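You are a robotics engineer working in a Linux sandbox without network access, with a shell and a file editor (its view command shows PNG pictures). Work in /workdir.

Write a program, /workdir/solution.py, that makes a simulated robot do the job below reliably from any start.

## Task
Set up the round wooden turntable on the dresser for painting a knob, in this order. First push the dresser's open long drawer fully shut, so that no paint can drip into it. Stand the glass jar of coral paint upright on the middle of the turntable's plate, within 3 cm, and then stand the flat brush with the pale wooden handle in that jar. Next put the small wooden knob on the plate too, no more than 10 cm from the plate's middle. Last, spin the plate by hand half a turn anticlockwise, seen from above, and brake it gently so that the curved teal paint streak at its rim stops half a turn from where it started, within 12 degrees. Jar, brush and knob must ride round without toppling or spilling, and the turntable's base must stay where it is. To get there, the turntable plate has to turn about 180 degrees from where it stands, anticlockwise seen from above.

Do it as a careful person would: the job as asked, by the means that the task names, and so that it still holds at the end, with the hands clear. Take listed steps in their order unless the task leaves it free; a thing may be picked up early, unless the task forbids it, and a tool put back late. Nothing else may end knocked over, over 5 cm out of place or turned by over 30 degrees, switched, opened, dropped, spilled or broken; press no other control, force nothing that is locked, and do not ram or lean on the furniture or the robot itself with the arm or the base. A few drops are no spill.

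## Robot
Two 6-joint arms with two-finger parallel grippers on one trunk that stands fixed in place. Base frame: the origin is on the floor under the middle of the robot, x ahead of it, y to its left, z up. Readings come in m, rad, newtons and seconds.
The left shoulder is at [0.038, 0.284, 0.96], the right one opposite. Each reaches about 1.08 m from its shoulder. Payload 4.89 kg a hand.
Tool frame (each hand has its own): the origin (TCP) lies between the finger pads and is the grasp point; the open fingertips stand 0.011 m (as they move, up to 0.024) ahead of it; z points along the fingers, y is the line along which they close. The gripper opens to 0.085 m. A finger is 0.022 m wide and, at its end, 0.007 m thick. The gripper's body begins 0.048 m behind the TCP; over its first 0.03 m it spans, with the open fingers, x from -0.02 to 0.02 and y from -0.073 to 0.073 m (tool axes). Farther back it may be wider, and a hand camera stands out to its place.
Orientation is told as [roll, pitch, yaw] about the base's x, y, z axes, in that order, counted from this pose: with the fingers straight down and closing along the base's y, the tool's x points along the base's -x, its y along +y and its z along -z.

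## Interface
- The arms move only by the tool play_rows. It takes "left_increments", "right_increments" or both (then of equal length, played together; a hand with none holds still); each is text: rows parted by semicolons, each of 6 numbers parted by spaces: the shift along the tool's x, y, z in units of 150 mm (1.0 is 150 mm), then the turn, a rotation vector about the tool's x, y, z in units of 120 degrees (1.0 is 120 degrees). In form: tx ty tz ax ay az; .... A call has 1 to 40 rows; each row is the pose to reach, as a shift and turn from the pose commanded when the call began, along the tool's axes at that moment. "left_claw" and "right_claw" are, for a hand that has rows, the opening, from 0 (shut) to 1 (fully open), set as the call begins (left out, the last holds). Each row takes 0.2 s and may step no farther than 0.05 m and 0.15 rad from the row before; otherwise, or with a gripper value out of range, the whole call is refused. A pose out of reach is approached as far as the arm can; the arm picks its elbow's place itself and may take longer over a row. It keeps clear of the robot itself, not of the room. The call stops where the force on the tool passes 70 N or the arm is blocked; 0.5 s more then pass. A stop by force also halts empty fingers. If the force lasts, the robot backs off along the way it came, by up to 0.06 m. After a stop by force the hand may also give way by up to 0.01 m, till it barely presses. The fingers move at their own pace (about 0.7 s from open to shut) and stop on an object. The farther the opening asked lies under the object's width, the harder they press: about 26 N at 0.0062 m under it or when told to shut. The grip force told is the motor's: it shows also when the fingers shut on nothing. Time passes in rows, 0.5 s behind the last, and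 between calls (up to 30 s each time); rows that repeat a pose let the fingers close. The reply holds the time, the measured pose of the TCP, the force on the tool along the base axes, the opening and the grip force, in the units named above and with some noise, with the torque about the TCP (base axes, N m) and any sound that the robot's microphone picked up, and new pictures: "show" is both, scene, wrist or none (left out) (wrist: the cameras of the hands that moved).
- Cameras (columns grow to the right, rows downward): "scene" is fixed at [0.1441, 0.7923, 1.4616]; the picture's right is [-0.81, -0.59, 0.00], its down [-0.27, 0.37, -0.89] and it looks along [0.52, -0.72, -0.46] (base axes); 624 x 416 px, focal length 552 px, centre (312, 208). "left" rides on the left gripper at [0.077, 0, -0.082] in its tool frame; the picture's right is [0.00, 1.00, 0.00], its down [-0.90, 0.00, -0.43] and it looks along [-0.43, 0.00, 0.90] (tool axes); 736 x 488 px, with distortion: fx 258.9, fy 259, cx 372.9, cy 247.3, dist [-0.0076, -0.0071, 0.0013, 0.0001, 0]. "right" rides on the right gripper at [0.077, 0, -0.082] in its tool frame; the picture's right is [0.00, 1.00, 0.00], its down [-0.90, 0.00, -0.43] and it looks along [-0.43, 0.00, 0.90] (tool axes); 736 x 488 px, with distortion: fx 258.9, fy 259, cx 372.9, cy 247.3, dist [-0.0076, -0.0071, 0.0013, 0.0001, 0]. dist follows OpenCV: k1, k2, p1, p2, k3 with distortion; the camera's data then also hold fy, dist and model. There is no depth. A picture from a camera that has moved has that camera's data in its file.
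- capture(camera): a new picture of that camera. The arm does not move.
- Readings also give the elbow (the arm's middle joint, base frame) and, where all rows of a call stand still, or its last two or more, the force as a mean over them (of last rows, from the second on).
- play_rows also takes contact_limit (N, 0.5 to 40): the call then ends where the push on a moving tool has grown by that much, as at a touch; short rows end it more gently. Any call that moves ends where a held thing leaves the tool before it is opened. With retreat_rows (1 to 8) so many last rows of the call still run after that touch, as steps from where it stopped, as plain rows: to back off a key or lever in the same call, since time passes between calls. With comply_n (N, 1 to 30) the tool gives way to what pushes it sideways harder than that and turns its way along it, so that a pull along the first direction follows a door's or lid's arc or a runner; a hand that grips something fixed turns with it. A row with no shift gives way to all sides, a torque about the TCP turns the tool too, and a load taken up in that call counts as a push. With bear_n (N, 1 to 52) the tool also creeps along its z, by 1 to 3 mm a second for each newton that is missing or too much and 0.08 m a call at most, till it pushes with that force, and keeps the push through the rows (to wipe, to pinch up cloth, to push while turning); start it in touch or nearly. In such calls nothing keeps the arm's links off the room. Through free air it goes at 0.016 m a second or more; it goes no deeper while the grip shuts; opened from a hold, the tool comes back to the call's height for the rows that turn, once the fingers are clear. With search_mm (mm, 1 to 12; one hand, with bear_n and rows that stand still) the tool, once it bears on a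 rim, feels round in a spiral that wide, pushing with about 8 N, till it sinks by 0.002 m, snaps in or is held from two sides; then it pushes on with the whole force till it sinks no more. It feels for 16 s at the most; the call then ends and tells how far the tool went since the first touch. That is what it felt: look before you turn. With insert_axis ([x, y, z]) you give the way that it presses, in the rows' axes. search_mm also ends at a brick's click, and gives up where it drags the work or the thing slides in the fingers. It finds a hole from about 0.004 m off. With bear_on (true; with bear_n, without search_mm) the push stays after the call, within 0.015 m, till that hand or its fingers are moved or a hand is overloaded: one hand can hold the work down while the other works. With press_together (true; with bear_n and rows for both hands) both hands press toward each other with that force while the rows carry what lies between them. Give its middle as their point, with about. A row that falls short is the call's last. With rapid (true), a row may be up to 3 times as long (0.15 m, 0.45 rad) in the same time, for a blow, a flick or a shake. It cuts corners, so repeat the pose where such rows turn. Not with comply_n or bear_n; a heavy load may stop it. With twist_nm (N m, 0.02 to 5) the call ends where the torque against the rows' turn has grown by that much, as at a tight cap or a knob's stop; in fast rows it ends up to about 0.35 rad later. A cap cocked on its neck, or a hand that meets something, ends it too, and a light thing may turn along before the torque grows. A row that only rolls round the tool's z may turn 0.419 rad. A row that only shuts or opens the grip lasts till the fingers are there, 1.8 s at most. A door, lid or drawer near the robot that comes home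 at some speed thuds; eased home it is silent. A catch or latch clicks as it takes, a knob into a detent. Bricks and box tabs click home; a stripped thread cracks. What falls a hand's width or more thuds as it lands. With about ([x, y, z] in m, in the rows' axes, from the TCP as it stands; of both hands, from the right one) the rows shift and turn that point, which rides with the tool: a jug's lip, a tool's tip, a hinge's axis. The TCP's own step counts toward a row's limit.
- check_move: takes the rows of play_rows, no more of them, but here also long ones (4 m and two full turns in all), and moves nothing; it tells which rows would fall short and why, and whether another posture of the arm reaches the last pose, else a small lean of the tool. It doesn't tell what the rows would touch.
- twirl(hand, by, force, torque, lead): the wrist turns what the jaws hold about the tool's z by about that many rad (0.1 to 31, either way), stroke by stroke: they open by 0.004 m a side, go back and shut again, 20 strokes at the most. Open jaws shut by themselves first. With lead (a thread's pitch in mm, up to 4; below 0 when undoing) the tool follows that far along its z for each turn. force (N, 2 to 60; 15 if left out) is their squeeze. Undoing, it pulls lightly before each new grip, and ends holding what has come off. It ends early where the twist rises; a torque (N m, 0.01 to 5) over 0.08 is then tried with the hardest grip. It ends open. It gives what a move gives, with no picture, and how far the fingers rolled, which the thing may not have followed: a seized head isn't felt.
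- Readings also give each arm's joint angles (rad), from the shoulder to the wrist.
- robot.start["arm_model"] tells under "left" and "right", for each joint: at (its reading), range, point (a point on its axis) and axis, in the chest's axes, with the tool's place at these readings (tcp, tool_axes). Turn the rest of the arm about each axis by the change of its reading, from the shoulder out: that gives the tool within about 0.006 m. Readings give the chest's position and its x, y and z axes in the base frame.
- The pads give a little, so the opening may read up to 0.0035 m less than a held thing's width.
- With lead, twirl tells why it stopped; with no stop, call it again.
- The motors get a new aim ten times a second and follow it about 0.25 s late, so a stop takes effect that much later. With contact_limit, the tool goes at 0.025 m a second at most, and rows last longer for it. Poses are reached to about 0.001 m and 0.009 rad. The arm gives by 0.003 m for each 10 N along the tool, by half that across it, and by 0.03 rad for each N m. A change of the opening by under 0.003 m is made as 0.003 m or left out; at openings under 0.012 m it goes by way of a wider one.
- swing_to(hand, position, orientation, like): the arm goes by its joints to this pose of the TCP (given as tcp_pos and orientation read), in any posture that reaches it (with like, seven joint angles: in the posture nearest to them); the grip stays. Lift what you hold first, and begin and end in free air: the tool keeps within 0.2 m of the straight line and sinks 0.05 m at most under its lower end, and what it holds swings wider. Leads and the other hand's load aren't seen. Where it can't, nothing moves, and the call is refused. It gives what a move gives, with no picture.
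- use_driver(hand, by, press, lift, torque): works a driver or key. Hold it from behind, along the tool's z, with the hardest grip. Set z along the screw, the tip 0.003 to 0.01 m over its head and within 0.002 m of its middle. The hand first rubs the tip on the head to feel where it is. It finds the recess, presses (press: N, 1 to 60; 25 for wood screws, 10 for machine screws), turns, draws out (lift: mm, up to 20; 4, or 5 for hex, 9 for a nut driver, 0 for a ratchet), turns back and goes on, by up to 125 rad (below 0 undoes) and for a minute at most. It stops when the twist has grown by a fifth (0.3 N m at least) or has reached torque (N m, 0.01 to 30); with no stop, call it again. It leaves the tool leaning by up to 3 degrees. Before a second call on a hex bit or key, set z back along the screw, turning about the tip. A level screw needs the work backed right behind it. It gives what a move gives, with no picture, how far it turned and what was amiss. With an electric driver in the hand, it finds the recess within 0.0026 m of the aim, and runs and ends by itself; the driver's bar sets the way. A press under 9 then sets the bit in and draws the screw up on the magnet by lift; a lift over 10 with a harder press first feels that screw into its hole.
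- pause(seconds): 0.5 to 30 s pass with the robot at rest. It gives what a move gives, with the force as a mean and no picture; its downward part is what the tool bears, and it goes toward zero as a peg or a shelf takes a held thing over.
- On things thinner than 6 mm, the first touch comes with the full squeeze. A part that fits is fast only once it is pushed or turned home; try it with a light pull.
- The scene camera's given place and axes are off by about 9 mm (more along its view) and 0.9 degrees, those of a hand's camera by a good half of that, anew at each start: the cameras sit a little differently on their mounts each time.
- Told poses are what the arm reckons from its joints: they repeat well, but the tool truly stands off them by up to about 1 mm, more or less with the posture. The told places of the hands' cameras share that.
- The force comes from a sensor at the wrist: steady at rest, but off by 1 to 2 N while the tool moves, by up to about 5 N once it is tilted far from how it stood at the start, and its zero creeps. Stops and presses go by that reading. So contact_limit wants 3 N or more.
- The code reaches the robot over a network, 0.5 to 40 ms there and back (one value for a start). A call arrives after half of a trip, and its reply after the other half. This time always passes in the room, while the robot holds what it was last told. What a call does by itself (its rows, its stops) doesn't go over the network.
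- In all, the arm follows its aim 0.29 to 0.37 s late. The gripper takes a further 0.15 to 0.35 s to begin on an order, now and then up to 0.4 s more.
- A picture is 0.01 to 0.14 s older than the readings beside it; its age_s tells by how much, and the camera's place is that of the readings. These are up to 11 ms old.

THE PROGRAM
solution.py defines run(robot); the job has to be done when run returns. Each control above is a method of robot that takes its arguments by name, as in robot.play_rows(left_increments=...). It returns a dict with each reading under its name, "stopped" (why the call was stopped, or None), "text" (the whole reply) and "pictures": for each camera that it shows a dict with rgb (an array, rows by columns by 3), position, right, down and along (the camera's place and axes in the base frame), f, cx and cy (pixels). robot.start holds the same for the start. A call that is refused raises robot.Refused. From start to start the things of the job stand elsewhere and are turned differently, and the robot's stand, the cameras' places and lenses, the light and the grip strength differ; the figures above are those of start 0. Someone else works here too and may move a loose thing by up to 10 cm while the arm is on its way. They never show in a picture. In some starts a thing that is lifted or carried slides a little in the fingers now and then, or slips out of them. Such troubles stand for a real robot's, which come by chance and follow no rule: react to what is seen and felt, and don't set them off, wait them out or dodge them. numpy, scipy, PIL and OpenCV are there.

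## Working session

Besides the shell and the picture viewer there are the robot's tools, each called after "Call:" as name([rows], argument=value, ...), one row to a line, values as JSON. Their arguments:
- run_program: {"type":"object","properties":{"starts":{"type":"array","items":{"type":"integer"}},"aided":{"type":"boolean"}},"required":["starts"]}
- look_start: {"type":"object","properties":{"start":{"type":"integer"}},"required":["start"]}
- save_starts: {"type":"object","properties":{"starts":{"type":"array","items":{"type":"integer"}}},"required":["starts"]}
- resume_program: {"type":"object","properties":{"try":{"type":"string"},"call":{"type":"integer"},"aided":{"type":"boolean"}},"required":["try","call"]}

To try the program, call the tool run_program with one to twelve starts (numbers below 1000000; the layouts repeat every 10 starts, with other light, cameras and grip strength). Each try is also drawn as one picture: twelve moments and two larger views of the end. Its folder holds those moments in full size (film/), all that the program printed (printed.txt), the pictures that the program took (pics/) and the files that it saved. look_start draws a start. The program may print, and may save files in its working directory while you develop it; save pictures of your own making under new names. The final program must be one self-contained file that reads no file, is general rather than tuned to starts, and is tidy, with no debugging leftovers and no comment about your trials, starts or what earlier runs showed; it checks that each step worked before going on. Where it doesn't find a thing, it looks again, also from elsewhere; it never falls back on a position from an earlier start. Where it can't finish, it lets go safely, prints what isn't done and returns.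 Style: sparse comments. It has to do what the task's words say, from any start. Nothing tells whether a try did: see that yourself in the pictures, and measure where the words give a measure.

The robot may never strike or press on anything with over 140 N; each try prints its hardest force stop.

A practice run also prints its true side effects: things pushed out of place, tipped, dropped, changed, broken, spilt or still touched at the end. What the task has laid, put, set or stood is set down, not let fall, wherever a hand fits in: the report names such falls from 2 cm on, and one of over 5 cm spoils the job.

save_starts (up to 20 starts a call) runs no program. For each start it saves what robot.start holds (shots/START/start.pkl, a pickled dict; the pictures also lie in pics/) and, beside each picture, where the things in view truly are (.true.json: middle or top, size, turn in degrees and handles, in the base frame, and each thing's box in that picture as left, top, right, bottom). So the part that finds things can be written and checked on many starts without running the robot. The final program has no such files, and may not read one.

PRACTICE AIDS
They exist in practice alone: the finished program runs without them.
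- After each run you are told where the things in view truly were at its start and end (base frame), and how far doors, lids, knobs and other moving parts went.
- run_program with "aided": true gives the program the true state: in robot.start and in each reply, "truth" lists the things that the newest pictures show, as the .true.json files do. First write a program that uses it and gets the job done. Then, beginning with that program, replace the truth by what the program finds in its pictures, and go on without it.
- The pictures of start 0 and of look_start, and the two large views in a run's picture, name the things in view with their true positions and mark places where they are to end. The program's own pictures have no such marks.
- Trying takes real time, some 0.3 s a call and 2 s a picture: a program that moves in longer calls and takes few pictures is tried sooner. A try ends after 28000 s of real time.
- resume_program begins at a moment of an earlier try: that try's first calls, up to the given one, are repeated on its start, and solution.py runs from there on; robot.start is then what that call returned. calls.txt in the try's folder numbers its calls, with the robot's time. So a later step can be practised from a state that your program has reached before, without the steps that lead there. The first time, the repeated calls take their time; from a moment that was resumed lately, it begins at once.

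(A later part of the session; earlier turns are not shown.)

```bash
cd /workdir; ls dev runs; cat dev/build.py; cat dev/x_debug.py; cat dev/p1_base.py
```

```text
dev:
build.py
e1.py
e2.py
e3.py
mont.py
p1_base.py
p2_cam.py
p3_see.py
p4_plan.py
t_cal.py
t_col.py
t_common.py
t_kin.py
t_o.py
t_see.py
x_debug.py
x_hand.py

runs:
002_start0
002_start1
003_start4
004_start1
004_start16
004_start5
004_start7
005_start4
006_start4
006_start5
import glob,sys,re
src=''.join(open(f).read() for f in sorted(glob.glob('/workdir/dev/p[1-9]_*.py')))
if 'final' in sys.argv:
    src=''.join(l for l in src.splitlines(True) if not re.match(r'\s*if DEBUG',l))
    assert 'DEBUG' not in src and 'LOG' not in src
else:
    src+=open('/workdir/dev/x_debug.py').read()
    for a in sys.argv[1:]: src+=open(a).read()
compile(src,'s','exec')
open('/workdir/solution.py','w').write(src); print(len(src.splitlines()),'lines')


DEBUG = True
LOG = []
import pickle, sys, io
np.set_printoptions(precision=4, suppress=True, linewidth=200)
_run = run
_out = open("trace.txt", "w")
_print = print
def print(*a):
    a = [round(float(v), 3) if isinstance(v, (float, np.floating)) else v for v in a]
    _print(*a, file=_out, flush=True)
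    if not str(a[0]).startswith("  "):
        _print(*a)
JOB = []
def run(robot):
    try:
        _run(robot)
    finally:
        pickle.dump(LOG, open("log.pkl", "wb"))
        if JOB and hasattr(JOB[0], "top"):
            pickle.dump((JOB[0].mounts, JOB[0].top.z), open("cal.pkl", "wb"))
import functools
import itertools
import math

import cv2
import numpy as np
from scipy import ndimage
from scipy.optimize import least_squares
from scipy.spatial.distance import cdist
from scipy.spatial.transform import Rotation

HANDS = ("left", "right")
X, Y, Z = np.eye(3)
FINGERS_DOWN = np.diag([-1.0, 1.0, -1.0])
deg = math.radians


class Trouble(Exception):
    """A step that could not be done."""


# ---------------------------------------------------------------- geometry

def unit(v):
    v = np.asarray(v, float)
    return v / np.linalg.norm(v)


def wrap(a):
    return (a + math.pi) % (2 * math.pi) - math.pi


def heading(a):
    return np.array([math.cos(a), math.sin(a), 0.0])


def bearing(v):
    return math.atan2(v[1], v[0])


def cross(a, b):
    return np.array([a[1] * b[2] - a[2] * b[1], a[2] * b[0] - a[0] * b[2], a[0] * b[1] - a[1] * b[0]])


def turn(axis, angle):
    return cv2.Rodrigues(np.asarray(axis, float) * angle)[0]


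def rotvec(R):
    return Rotation.from_matrix(R).as_rotvec()


def pose(R=np.eye(3), p=(0, 0, 0)):
    T = np.eye(4)
    T[:3, :3], T[:3, 3] = R, p
    return T


def inverse(T):
    return pose(T[:3, :3].T, -T[:3, :3].T @ T[:3, 3])


def apply(T, points):
    return np.asarray(points) @ T[:3, :3].T + T[:3, 3]


def shifted(T, by):
    return pose(T[:3, :3], T[:3, 3] + by)


def tool(p, yaw=0.0, tilt=0.0, roll=0.0):
    """Tool pose whose fingers lean by tilt from straight down toward the heading yaw."""
    return pose(turn(Z, yaw) @ turn(Y, -tilt) @ FINGERS_DOWN @ turn(Z, roll), p)


def gap(A, B):
    return np.linalg.norm(B[:3, 3] - A[:3, 3]), np.linalg.norm(rotvec(A[:3, :3].T @ B[:3, :3]))


def blend(A, B, s):
    R = A[:3, :3] @ turn(rotvec(A[:3, :3].T @ B[:3, :3]), s)
    return pose(R, A[:3, 3] + s * (B[:3, 3] - A[:3, 3]))


def resample(path, step, step_turn, ease=False, count=None):
    """Poses along a polyline of poses, without its first one."""
    spans = [max(d / step, a / step_turn, 1e-9) for d, a in (gap(A, B) for A, B in zip(path, path[1:]))]
    marks = np.concatenate([[0], np.cumsum(spans)])
    count = count or max(1, math.ceil(marks[-1] * (1.5 if ease else 1)))
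    s = np.arange(1, count + 1) / count
    if ease:
        s = s * s * (3 - 2 * s)
    out = []
    for at in s * marks[-1]:
        i = min(np.searchsorted(marks, at, "right") - 1, len(spans) - 1)
        out.append(blend(path[i], path[i + 1], (at - marks[i]) / spans[i]))
    return out


def angle_about(axis, a, b):
    return math.atan2(axis @ cross(a, b), a @ b - (axis @ a) * (axis @ b))


# ---------------------------------------------------------------- arm model

class Arm:
    """Kinematics of a six-joint arm whose second to fourth axes are parallel."""

    REAL = [0, 1, 3, 4, 5, 6]

    def __init__(self, model, chest):
        self.rest = np.array(model["at"])[self.REAL]
        self.low, self.high = np.array(model["range"])[self.REAL].T
        self.point = apply(chest, np.array(model["point"])[self.REAL])
        self.axis = np.array([unit(chest[:3, :3] @ model["axis"][i]) for i in self.REAL])
        axes = Rotation.from_matrix(np.array(model["tool_axes"]).T).as_matrix()
        self.tcp = chest @ pose(axes, model["tcp"])
        self.base = self.point[0]
        z = self.tcp[:3, 2]
        self.hand_length = (self.tcp[:3, 3] - self.point[4]) @ z
        self.wrist = self.tcp[:3, 3] - self.hand_length * z

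    def frames(self, q):
        """Displacement of each link from the model's posture."""
        out, T = [], np.eye(4)
        for a, p, d in zip(self.axis, self.point, q - self.rest):
            R = turn(a, d)
            T = T @ pose(R, p - R @ p)
            out.append(T)
        return out

    def forward(self, q):
        return self.frames(q)[-1] @ self.tcp

    def solve(self, T, like):
        """Joint angles for pose T in the posture of like, or None."""
        a, p, n = self.axis, self.point, self.axis[1]
        wrist = T[:3, 3] - self.hand_length * T[:3, 2] - self.base
        side = (self.wrist - self.base) @ n
        if math.hypot(*wrist[:2]) < abs(side) + 0.05:
            return None
        d = np.zeros(6)
        ahead = cross(n, Z)
        d[0] = a[0][2] * wrap(bearing(wrist) - math.asin(side / math.hypot(*wrist[:2])) - bearing(ahead))
        undo = turn(a[0], -d[0])
        R, wrist = undo @ T[:3, :3], undo @ wrist + self.base
        across = cross(n, R[:, 2])
        if np.linalg.norm(across) < 0.02:
            return None
        across = unit(across) * np.sign(cross(n, self.tcp[:3, 2]) @ a[4]) * np.sign(like[4] * self.rest[4])
        total = angle_about(n, a[4], across)
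        R = turn(n, -total) @ R
        d[4] = angle_about(a[4], self.tcp[:3, 2], R[:, 2])
        d[5] = angle_about(a[5], self.tcp[:3, 0], turn(a[4], -d[4]) @ R[:, 0])
        flat = lambda v: v - (v @ n) * n
        upper, fore = flat(p[2] - p[1]), flat(p[3] - p[2])
        goal = flat(wrist - turn(n, total) @ (self.wrist - p[3]) - p[1])
        c = (goal @ goal - upper @ upper - fore @ fore) / (2 * math.sqrt((upper @ upper) * (fore @ fore)))
        if abs(c) > 1:
            return None
        bent = angle_about(n, upper, fore)
        d[2] = math.copysign(math.acos(c), bent) - bent
        d[1] = angle_about(n, upper + turn(n, d[2]) @ fore, goal)
        d[3] = (total - d[1] - d[2]) * np.sign(a[3] @ n)
        d[2] *= np.sign(a[2] @ n)
        middle = (self.low + self.high) / 2
        q = middle + wrap(self.rest + d - middle)
        return q if np.all(q > self.low + 0.05) and np.all(q < self.high - 0.05) else None
```

```bash
cd /workdir; cat dev/p2_cam.py; cat dev/p4_plan.py
```

```text
# ---------------------------------------------------------------- cameras

CAMERA = pose(np.array([[0, 1, 0], [-0.9028, 0, -0.43], [-0.43, 0, 0.9028]]).T, (0.077, 0, -0.081))


def tip_ahead(opening):
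    return 0.024 - 0.013 * (max(opening, 0) / 0.085) ** 2.7


class Grid:
    """A raster on a level plane: rows run along x, columns along y."""

    def __init__(self, middle, half, cell):
        half = np.broadcast_to(half, 2)
        self.cell = cell
        self.corner = np.asarray(middle[:2], float) - half
        self.shape = tuple(np.round(2 * half / cell).astype(int) + 1)
        self.xy = self.place(np.moveaxis(np.indices(self.shape), 0, -1))

    def place(self, index):
        return self.corner + np.asarray(index) * self.cell

    def index(self, xy):
        return (np.asarray(xy)[..., :2] - self.corner) / self.cell

    def points(self, z):
        return np.dstack([self.xy, np.full(self.shape, z)])

    def distance(self, p):
        return np.linalg.norm(self.xy - np.asarray(p)[:2], axis=-1)


class View:
    """A hand camera's picture. mounts holds each camera's correction to its told place."""

    def __init__(self, hand, picture, mounts, opening=0.085):
        self.hand, self.mounts, self.opening = hand, mounts, opening
        self.rgb = np.asarray(picture["rgb"], np.float32)
        axes = np.array([picture["right"], picture["down"], picture["along"]]).T
        self.told = pose(Rotation.from_matrix(axes).as_matrix(), picture["position"])
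        self.f = np.array([picture["f"], picture.get("fy", picture["f"])])
        self.centre = np.array([picture["cx"], picture["cy"]])
        self.dist = np.array(picture.get("dist", np.zeros(5)), float)
        self.classes = None

    @property
    def place(self):
        return self.told @ self.mounts[self.hand]

    @property
    def eye(self):
        return self.place[:3, 3]

    def clear(self):
        """Mask of the pixels that don't show the camera's own gripper."""
        near = np.zeros(self.rgb.shape[:2], np.uint8)
        y = self.opening / 2
        boxes = [(0.014, s * (y - 0.003), s * (y + 0.018), -0.03, tip_ahead(self.opening) + 0.004) for s in (-1, 1)]
        boxes += [(0.022, s * min(y, 0.01), s * (y + 0.045), -0.075, -0.018) for s in (-1, 1)]
        boxes += [(0.04, -0.04, 0.04, -0.085, -0.064)]
        for x, y0, y1, z0, z1 in boxes:
            c = apply(inverse(CAMERA @ self.mounts[self.hand]), list(itertools.product((-x, x), (y0, y1), (z0, z1))))
            uv = c[:, :2] / np.maximum(c[:, 2:], 0.003) * self.f + self.centre
            cv2.fillConvexPoly(near, cv2.convexHull(uv.astype(np.int32)), 1)
        warm, yellow, light = colours(blur(self.rgb, 1))
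        drab = (warm + yellow < 0.25) | (light < 3.9)
        return cv2.dilate(near & drab, np.ones((5, 5))) == 0

    def project(self, points):
        c = apply(inverse(self.place), points)
        depth = np.maximum(c[..., 2], 1e-6)
        x, y = np.clip(c[..., 0] / depth, -2, 2), np.clip(c[..., 1] / depth, -2, 2)
        k1, k2, p1, p2, k3 = self.dist
        r = x * x + y * y
        u = x * k + 2 * p1 * x * y + p2 * (r + 2 * x * x)
        v = y * k + 2 * p2 * x * y + p1 * (r + 2 * y * y)
        uv = np.stack([u, v], -1) * self.f + self.centre
        return np.where(((depth > 0.01) & (r < 3.9))[..., None], uv, -1000.0)

    def directions(self, uv):
        """Lines of sight in the camera's own axes."""
        K = np.array([[self.f[0], 0, self.centre[0]], [0, self.f[1], self.centre[1]], [0, 0, 1]])
        n = cv2.undistortPoints(np.asarray(uv, float).reshape(-1, 1, 2), K, self.dist)[:, 0]
        return np.column_stack([n, np.ones(len(n))])

    def on_plane(self, uv, z):
        rays = self.directions(uv) @ self.place[:3, :3].T
        return self.eye + rays * ((z - self.eye[2]) / rays[:, 2])[:, None]

    def sample(self, points, image=None):
        """Picture values at an array of points, and which of the points are in sight."""
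        points = np.asarray(points)
        uv = self.project(points).astype(np.float32)
        uv = uv if points.ndim == 3 else uv.reshape(1, -1, 2)
        image = self.rgb if image is None else image
        values = cv2.remap(image, uv, None, cv2.INTER_LINEAR, borderMode=cv2.BORDER_REPLICATE)
        seen = cv2.remap(self.clear.astype(np.uint8), uv, None, cv2.INTER_NEAREST) > 0
        return values.reshape(points.shape[:-1] + image.shape[2:]), seen.reshape(points.shape[:-1])


def blur(image, sigma):
    return cv2.GaussianBlur(np.asarray(image, np.float32), (0, 0), sigma)


def colours(rgb):
    """Log ratios red/green and green/blue, and log brightness."""
    r, g, b = np.moveaxis(np.log(rgb + 6.0), -1, 0)
    return r - g, g - b, (r + g) / 2


def yellowness(rgb):
    warm, yellow, _ = colours(rgb)
    return (yellow > 0.75) & (warm > -0.05) & (warm < 0.6)


def peak(score):
    """Sub-cell place of the highest score, or None if it lies on the border."""
    i, j = np.unravel_index(np.argmax(score), score.shape)
    if not (0 < i < score.shape[0] - 1 and 0 < j < score.shape[1] - 1):
        return None
    s = score[i - 1:i + 2, j - 1:j + 2].astype(float)
    slope = np.array([s[2, 1] - s[0, 1], s[1, 2] - s[1, 0]]) / 2
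    mixed = (s[2, 2] + s[0, 0] - s[0, 2] - s[2, 0]) / 4
    curve = -np.array([[s[2, 1] + s[0, 1] - 2 * s[1, 1], mixed], [mixed, s[1, 2] + s[1, 0] - 2 * s[1, 1]]])
    if np.linalg.eigvalsh(curve)[0] < 1e-3:
        return None
    return np.array([i, j]) + np.clip(np.linalg.solve(curve, slope), -1, 1), curve


def rough_height(views):
    """Height at which the pictures of the yellow top agree best."""
    grid = Grid((0.85, 0), (0.45, 0.75), 0.006)
    soft = [blur(v.rgb, 1.5) for v in views]
    costs = {}
    for z in np.arange(0.70, 1.03, 0.01):
        maps = []
        for v, image in zip(views, soft):
            rgb, seen = v.sample(grid.points(z), image)
            maps.append(np.where(seen, yellowness(rgb), np.nan))
        count, votes = np.isfinite(maps).sum(0), np.nansum(maps, 0)
        costs[z] = (votes * (count - votes)).sum() / max((votes * (count - 1)).sum(), 1)
    return min(costs, key=costs.get)


def match_grain(views, z, cell, reach):
    """Patches of the top's grain found in two pictures: (view, view, pixel, pixel, weight)."""
    grid, half = Grid((0.85, 0), (0.45, 0.75), cell), 14
    points, maps = grid.points(z), []
    for v in views:
        rgb, seen = v.sample(points)
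        away = points - v.eye
        coarse = (away * away).sum(-1) / (v.f[0] * np.maximum(-away[..., 2], 0.01))
        wood = blur(yellowness(blur(rgb, 1.5)) & seen & (coarse < 0.004), half / 2) > 0.95
        light = colours(rgb)[2]
        maps.append((blur(light, 0.0012 / cell) - blur(light, 0.008 / cell), wood))
    found, far = [], half + reach
    for (a, (A, wood_a)), (b, (B, wood_b)) in itertools.combinations(enumerate(maps), 2):
        shared = (wood_a & wood_b)[far:-far:half, far:-far:half]
        spots = np.argwhere(shared) * half + far
        here, there, weights = [], [], []
        for i, j in spots[::max(1, len(spots) // 50)]:
            score = cv2.matchTemplate(B[i - far:i + far + 1, j - far:j + far + 1],
                                      A[i - half:i + half + 1, j - half:j + half + 1], cv2.TM_CCOEFF_NORMED)
            best = peak(score) if score.max() > 0.7 else None
            if best is not None:
                here.append([*grid.place((i, j)), z])
                there.append([*grid.place(best[0] - reach + (i, j)), z])
                weights.append(np.linalg.cholesky(best[1] / np.trace(best[1])).T)
        if len(here) >= 4:
            va, vb = views[a], views[b]
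            found.append((a, b, va.directions(va.project(here)), vb.directions(vb.project(there)), np.array(weights)))
    return found


def calibrate(views, mounts):
    """Fit both cameras' mounts and the top's height to the grain seen from several poses."""
    x = np.zeros(13)
    x[12] = rough_height(views)
    nudge = lambda v: pose(turn(v[3:6], 1.0), v[:3])

    def residuals(x, matches, scale):
        fix = dict(zip(HANDS, (nudge(x[:6]), nudge(x[6:12]))))
        places = [v.told @ fix[v.hand] for v in views]

        def spot(k, rays):
            rays = rays @ places[k][:3, :3].T
            return places[k][:2, 3] + rays[:, :2] * ((x[12] - places[k][2, 3]) / rays[:, 2:])

        out = [np.einsum("nij,nj->ni", w, spot(a, ra) - spot(b, rb)).ravel() / scale for a, b, ra, rb, w in matches]
        return np.concatenate(out + [x[:12] / 0.02])

    for cell, reach, scale in ((0.003, 11, 0.002), (0.002, 5, 0.0007), (0.0014, 4, 0.0004)):
        matches = match_grain(views, x[12], cell, reach)
        if sum(len(m[2]) for m in matches) < 100:
            return None
        fit = least_squares(residuals, x, args=(matches, scale), loss="cauchy", x_scale=0.005)
        x = fit.x
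        mounts.update(zip(HANDS, (nudge(x[:6]), nudge(x[6:12]))))
        if DEBUG: print(len(fit.fun) // 2, np.round(np.median(abs(fit.fun)) * scale * 1000, 2), np.round(x * 1000, 1))
    for v in views:
        del v.clear
    return x[12] if np.median(abs(fit.fun)) < 1.5 else None


# ---------------------------------------------------------------- keeping clear

def box(frame, low, high):
    back, middle, half = inverse(frame), np.add(low, high) / 2, np.subtract(high, low) / 2

    def distance(points):
        d = np.abs(apply(back, points) - middle) - half
        return np.linalg.norm(np.maximum(d, 0), axis=1) + np.minimum(d.max(1), 0)
    return distance


def post(foot, radius, height):
    def distance(points):
        out = np.linalg.norm(points[:, :2] - foot[:2], axis=1) - radius
        up = np.abs(points[:, 2] - foot[2] - height / 2) - height / 2
        return np.hypot(np.maximum(out, 0), np.maximum(up, 0)) + np.minimum(np.maximum(out, up), 0)
    return distance


def beads(balls):
    return lambda points: (cdist(points, balls[:, :3]) - balls[:, 3]).min(1)


def carried(T, balls):
    return np.column_stack([apply(T, balls[:, :3]), balls[:, 3]])


def chain(a, b, radius, count):
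    return np.column_stack([np.linspace(a, b, count), np.full(count, radius)])


# Bodies as rows of x, y, z and radius.
BALLS = {
    "jar": np.array([[*p, 0.004] for p in round_shape((0.038, 0.004), (0.038, 0.04), (0.038, 0.081), count=16)]),
    "knob": np.array([[0, 0, 0.019, 0.017], [0, 0, 0.010, 0.010]]),
    "brush": np.vstack([chain((-0.099, 0, 0), (0.0, 0, 0), 0.008, 9)]
                       + [chain((0.02, y, 0), (0.099, y, 0), 0.008, 7) for y in (-0.012, 0.012)]),
}


@functools.lru_cache(None)
def gripper_balls(opening):
    tip, y = tip_ahead(opening), opening / 2
    balls = [(0, 0, -0.068, 0.022), (0, 0, -0.105, 0.044), (0, 0, -0.135, 0.044),
             (0.084, 0, -0.095, 0.035), (0.055, 0, -0.122, 0.022)]
    for s in (-1, 1):
        balls += [(x, s * (y + 0.0045), z, 0.003) for x in (-0.009, 0.009) for z in (tip - 0.003, tip - 0.015)]
        balls += [(0, s * (y + 0.011), tip - 0.036, 0.013), (0, s * (y + 0.015), -0.04, 0.018),
                  (0, s * (0.03 + 0.6 * y), -0.063, 0.022)]
    return np.array(balls)


def arm_balls(arm):
    """For each joint from the shoulder's lift on, the link that it moves."""
    p, n, z = arm.point, arm.axis[1], arm.tcp[:3, 2]
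    upper_end = p[2] + n * ((p[1] - p[2]) @ n)
    return {1: np.vstack([chain((p[1] + upper_end) / 2, upper_end, 0.062, 4), [[*upper_end, 0.08]]]),
            2: np.vstack([[[*p[2], 0.075]], chain(p[2], p[3], 0.052, 8)]),
            3: chain(p[3] - 0.025 * unit(p[4] - p[3]), p[4], 0.055, 4),
            4: chain(p[4] - 0.015 * unit(arm.wrist - p[4]), arm.wrist, 0.055, 3),
            5: chain(arm.wrist - 0.025 * z, arm.wrist + 0.08 * z, 0.052, 3)}


def clearance(solids, balls, skip=()):
    return min((f(balls[:, :3]) - balls[:, 3]).min() for name, f in solids.items() if name not in skip)


# ---------------------------------------------------------------- hands

class Slipped(Trouble):
    """The held thing has left the fingers."""


class Hand:
    """Moves one arm and keeps track of the pose it was last told."""

    def __init__(self, name, robot, readings, mounts):
        self.name, self.robot, self.readings, self.mounts = name, robot, readings, mounts
        chest = pose(Rotation.from_matrix(np.array(readings["chest axes"]).T).as_matrix(), readings["chest position"])
        self.arm = Arm(readings["arm_model"][name], chest)
        self.links = arm_balls(self.arm)
        self.side = 1 if name == "left" else -1
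        self.home = tool((0.44, 0.40 * self.side, 1.2), deg(-30) * self.side, deg(25))
        self.aim, self.opening = self.tcp, 0.085
        self.holds, self.grip = None, None

    def read(self, key):
        return np.array(self.readings[f"{self.name}_{key}"])

    @property
    def tcp(self):
        return pose(Rotation.from_euler("xyz", self.read("orientation")).as_matrix() @ FINGERS_DOWN, self.read("tcp_pos"))

    @property
    def joints(self):
        return self.read("joint angles")[Arm.REAL]

    def toward(self, p):
        return bearing(np.asarray(p) - self.arm.base) + deg(10) * self.side

    def reach(self, T):
        """Joint angles for T that keep away from the stretched elbow and the flat wrist."""
        q = self.arm.solve(T, self.arm.rest)
        return q if q is not None and q[2] > 0.24 and 0.3 < abs(q[4]) < 2.8 else None

    def balls(self, q):
        frames = self.arm.frames(q)
        return np.vstack([carried(frames[k], balls) for k, balls in self.links.items()])

    def body(self):
        return np.vstack([self.balls(self.joints), carried(self.tcp, gripper_balls(self.opening))])

    def rows(self, poses):
        steps = [inverse(self.aim) @ T for T in poses]
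        return "; ".join(" ".join(f"{v:.5f}" for v in (*S[:3, 3] / 0.15, *rotvec(S[:3, :3]) / deg(120))) for S in steps)

    def note(self, poses, stopped):
        """Update the aim after a call with these rows."""
        if not stopped:
            self.aim = poses[-1]
        elif "row's line" in stopped:
            here = self.tcp
            self.aim = min(resample([self.aim, *poses], 0.0004, 0.004), key=lambda T: np.dot(gap(T, here), (1, 0.02)))
        else:
            self.aim = self.tcp

    def play(self, poses, opening=None, **options):
        """Play poses as rows; returns why the arm stopped early, or None."""
        if opening is not None:
            self.opening = opening
            options[f"{self.name}_claw"] = opening / 0.085
        for i in range(0, len(poses), 40):
            part = poses[i:i + 40]
            reply = self.robot.play_rows(**{f"{self.name}_increments": self.rows(part)}, **options)
            self.readings.update(reply)
            self.note(part, reply["stopped"])
            if DEBUG: print("     .", self.name[0], reply["time"], self.tcp[:3, 3], self.read("contact_force"), self.read("opening"), (reply["stopped"] or "")[:75])
            if reply["stopped"]:
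                if self.holds and "left the tool" in reply["stopped"]:
                    raise Slipped(f"the {self.holds} slipped out of the fingers")
                return reply["stopped"]
        return None

    def move(self, *path, step=0.04, opening=None, ease=False):
        """Move through free air."""
        stopped = self.play(resample([self.aim, *path], step, 3 * step, ease), opening)
        self.settle(stopped)

    def settle(self, stopped):
        off, turned = gap(self.aim, self.tcp)
        if stopped or off > 0.02 or turned > 0.1:
            self.play(resample([self.aim, self.tcp], 0.04, 0.12))
            raise Trouble(f"the {self.name} arm didn't get to its place ({stopped or 'out of reach'})")
        if off > 0.002 or turned > 0.012:
            self.aim = self.tcp

    def feel(self, goal, force, step=0.002):
        """Move toward goal until something is touched; returns whether it was."""
        return self.play(resample([self.aim, goal], step, 0.03), contact_limit=force) is not None

    def set_fingers(self, opening):
        self.play([self.aim], opening)
        return float(self.read("opening"))

    def look(self):
        picture = self.robot.capture(camera=self.name)["pictures"][self.name]
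        if DEBUG: LOG.append(dict(hand=self.name, pic=picture, opening=float(self.read("opening")), time=self.readings["time"], tcp=self.tcp))
        return View(self.name, picture, self.mounts, float(self.read("opening")))


def move_together(hands, goals):
    count = max(len(resample([h.aim, g], 0.04, 0.12)) for h, g in zip(hands, goals))
    paths = [resample([h.aim, g], 0.04, 0.12, count=count) for h, g in zip(hands, goals)]
    reply = hands[0].robot.play_rows(**{f"{h.name}_increments": h.rows(p) for h, p in zip(hands, paths)})
    hands[0].readings.update(reply)
    for h, p in zip(hands, paths):
        h.note(p, reply["stopped"])
    for h in hands:
        h.settle(reply["stopped"])


class Planner:
    """Checks poses and paths of one hand against a set of solids."""

    def __init__(self, hand, solids):
        self.hand, self.solids = hand, solids

    def room(self, T, opening, load=None, skip=(), q=None):
        """Least clearance of arm, gripper and load at T; -1 where T is out of reach."""
        q = self.hand.reach(T) if q is None else q
        if q is None:
            return -1.0
        balls = gripper_balls(opening) if load is None else np.vstack([gripper_balls(opening), load])
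        return min(clearance(self.solids, carried(T, balls), skip), clearance(self.solids, self.hand.balls(q)) - 0.005)

    def line(self, path, opening, load=None, skip=()):
        """Least clearance along straight moves through the poses of path."""
        least, before = 1.0, None
        for T in [path[0], *resample(path, 0.015, 0.1)]:
            q = self.hand.reach(T)
            if q is None or (before is not None and np.abs(q - before).max() > 0.6):
                return -1.0
            least, before = min(least, self.room(T, opening, load, skip, q)), q
            if least < -0.02:
                break
        return least

    def route(self, start, goal, opening, load=None):
        """Poses of a free way from start to goal by the joints, or None."""
        hand, arm = self.hand, self.hand.arm
        first, last = arm.solve(start, arm.rest), hand.reach(goal)
        if first is None or last is None:
            return None
        wanted = min(0.02, self.room(start, opening, load, q=first) - 0.003, self.room(goal, opening, load) - 0.003)
        raised = lambda T, up, back: shifted(T, Z * up - back * heading(hand.toward(T[:3, 3])))
        ways = [[]]
        for by in ((0.06, 0.02), (0.14, 0.06), (0.2, 0.18)):
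            ways += [[raised(start, *by)], [raised(goal, *by)], [raised(start, *by), raised(goal, *by)]]
        ways += [[hand.home], [raised(start, 0.14, 0.06), hand.home, raised(goal, 0.14, 0.06)]]
        for way in ways:
            stops = [first, *map(hand.reach, way), last]
            if any(q is None for q in stops):
                continue
            qs = [q for a, b in zip(stops, stops[1:]) for q in np.linspace(a, b, int(np.abs(b - a).max() / 0.05) + 2)[1:]]
            if all(self.room(arm.forward(q), opening, load, q=q) >= wanted for q in qs):
                return [*map(arm.forward, qs[:-1]), goal]
        return None
```

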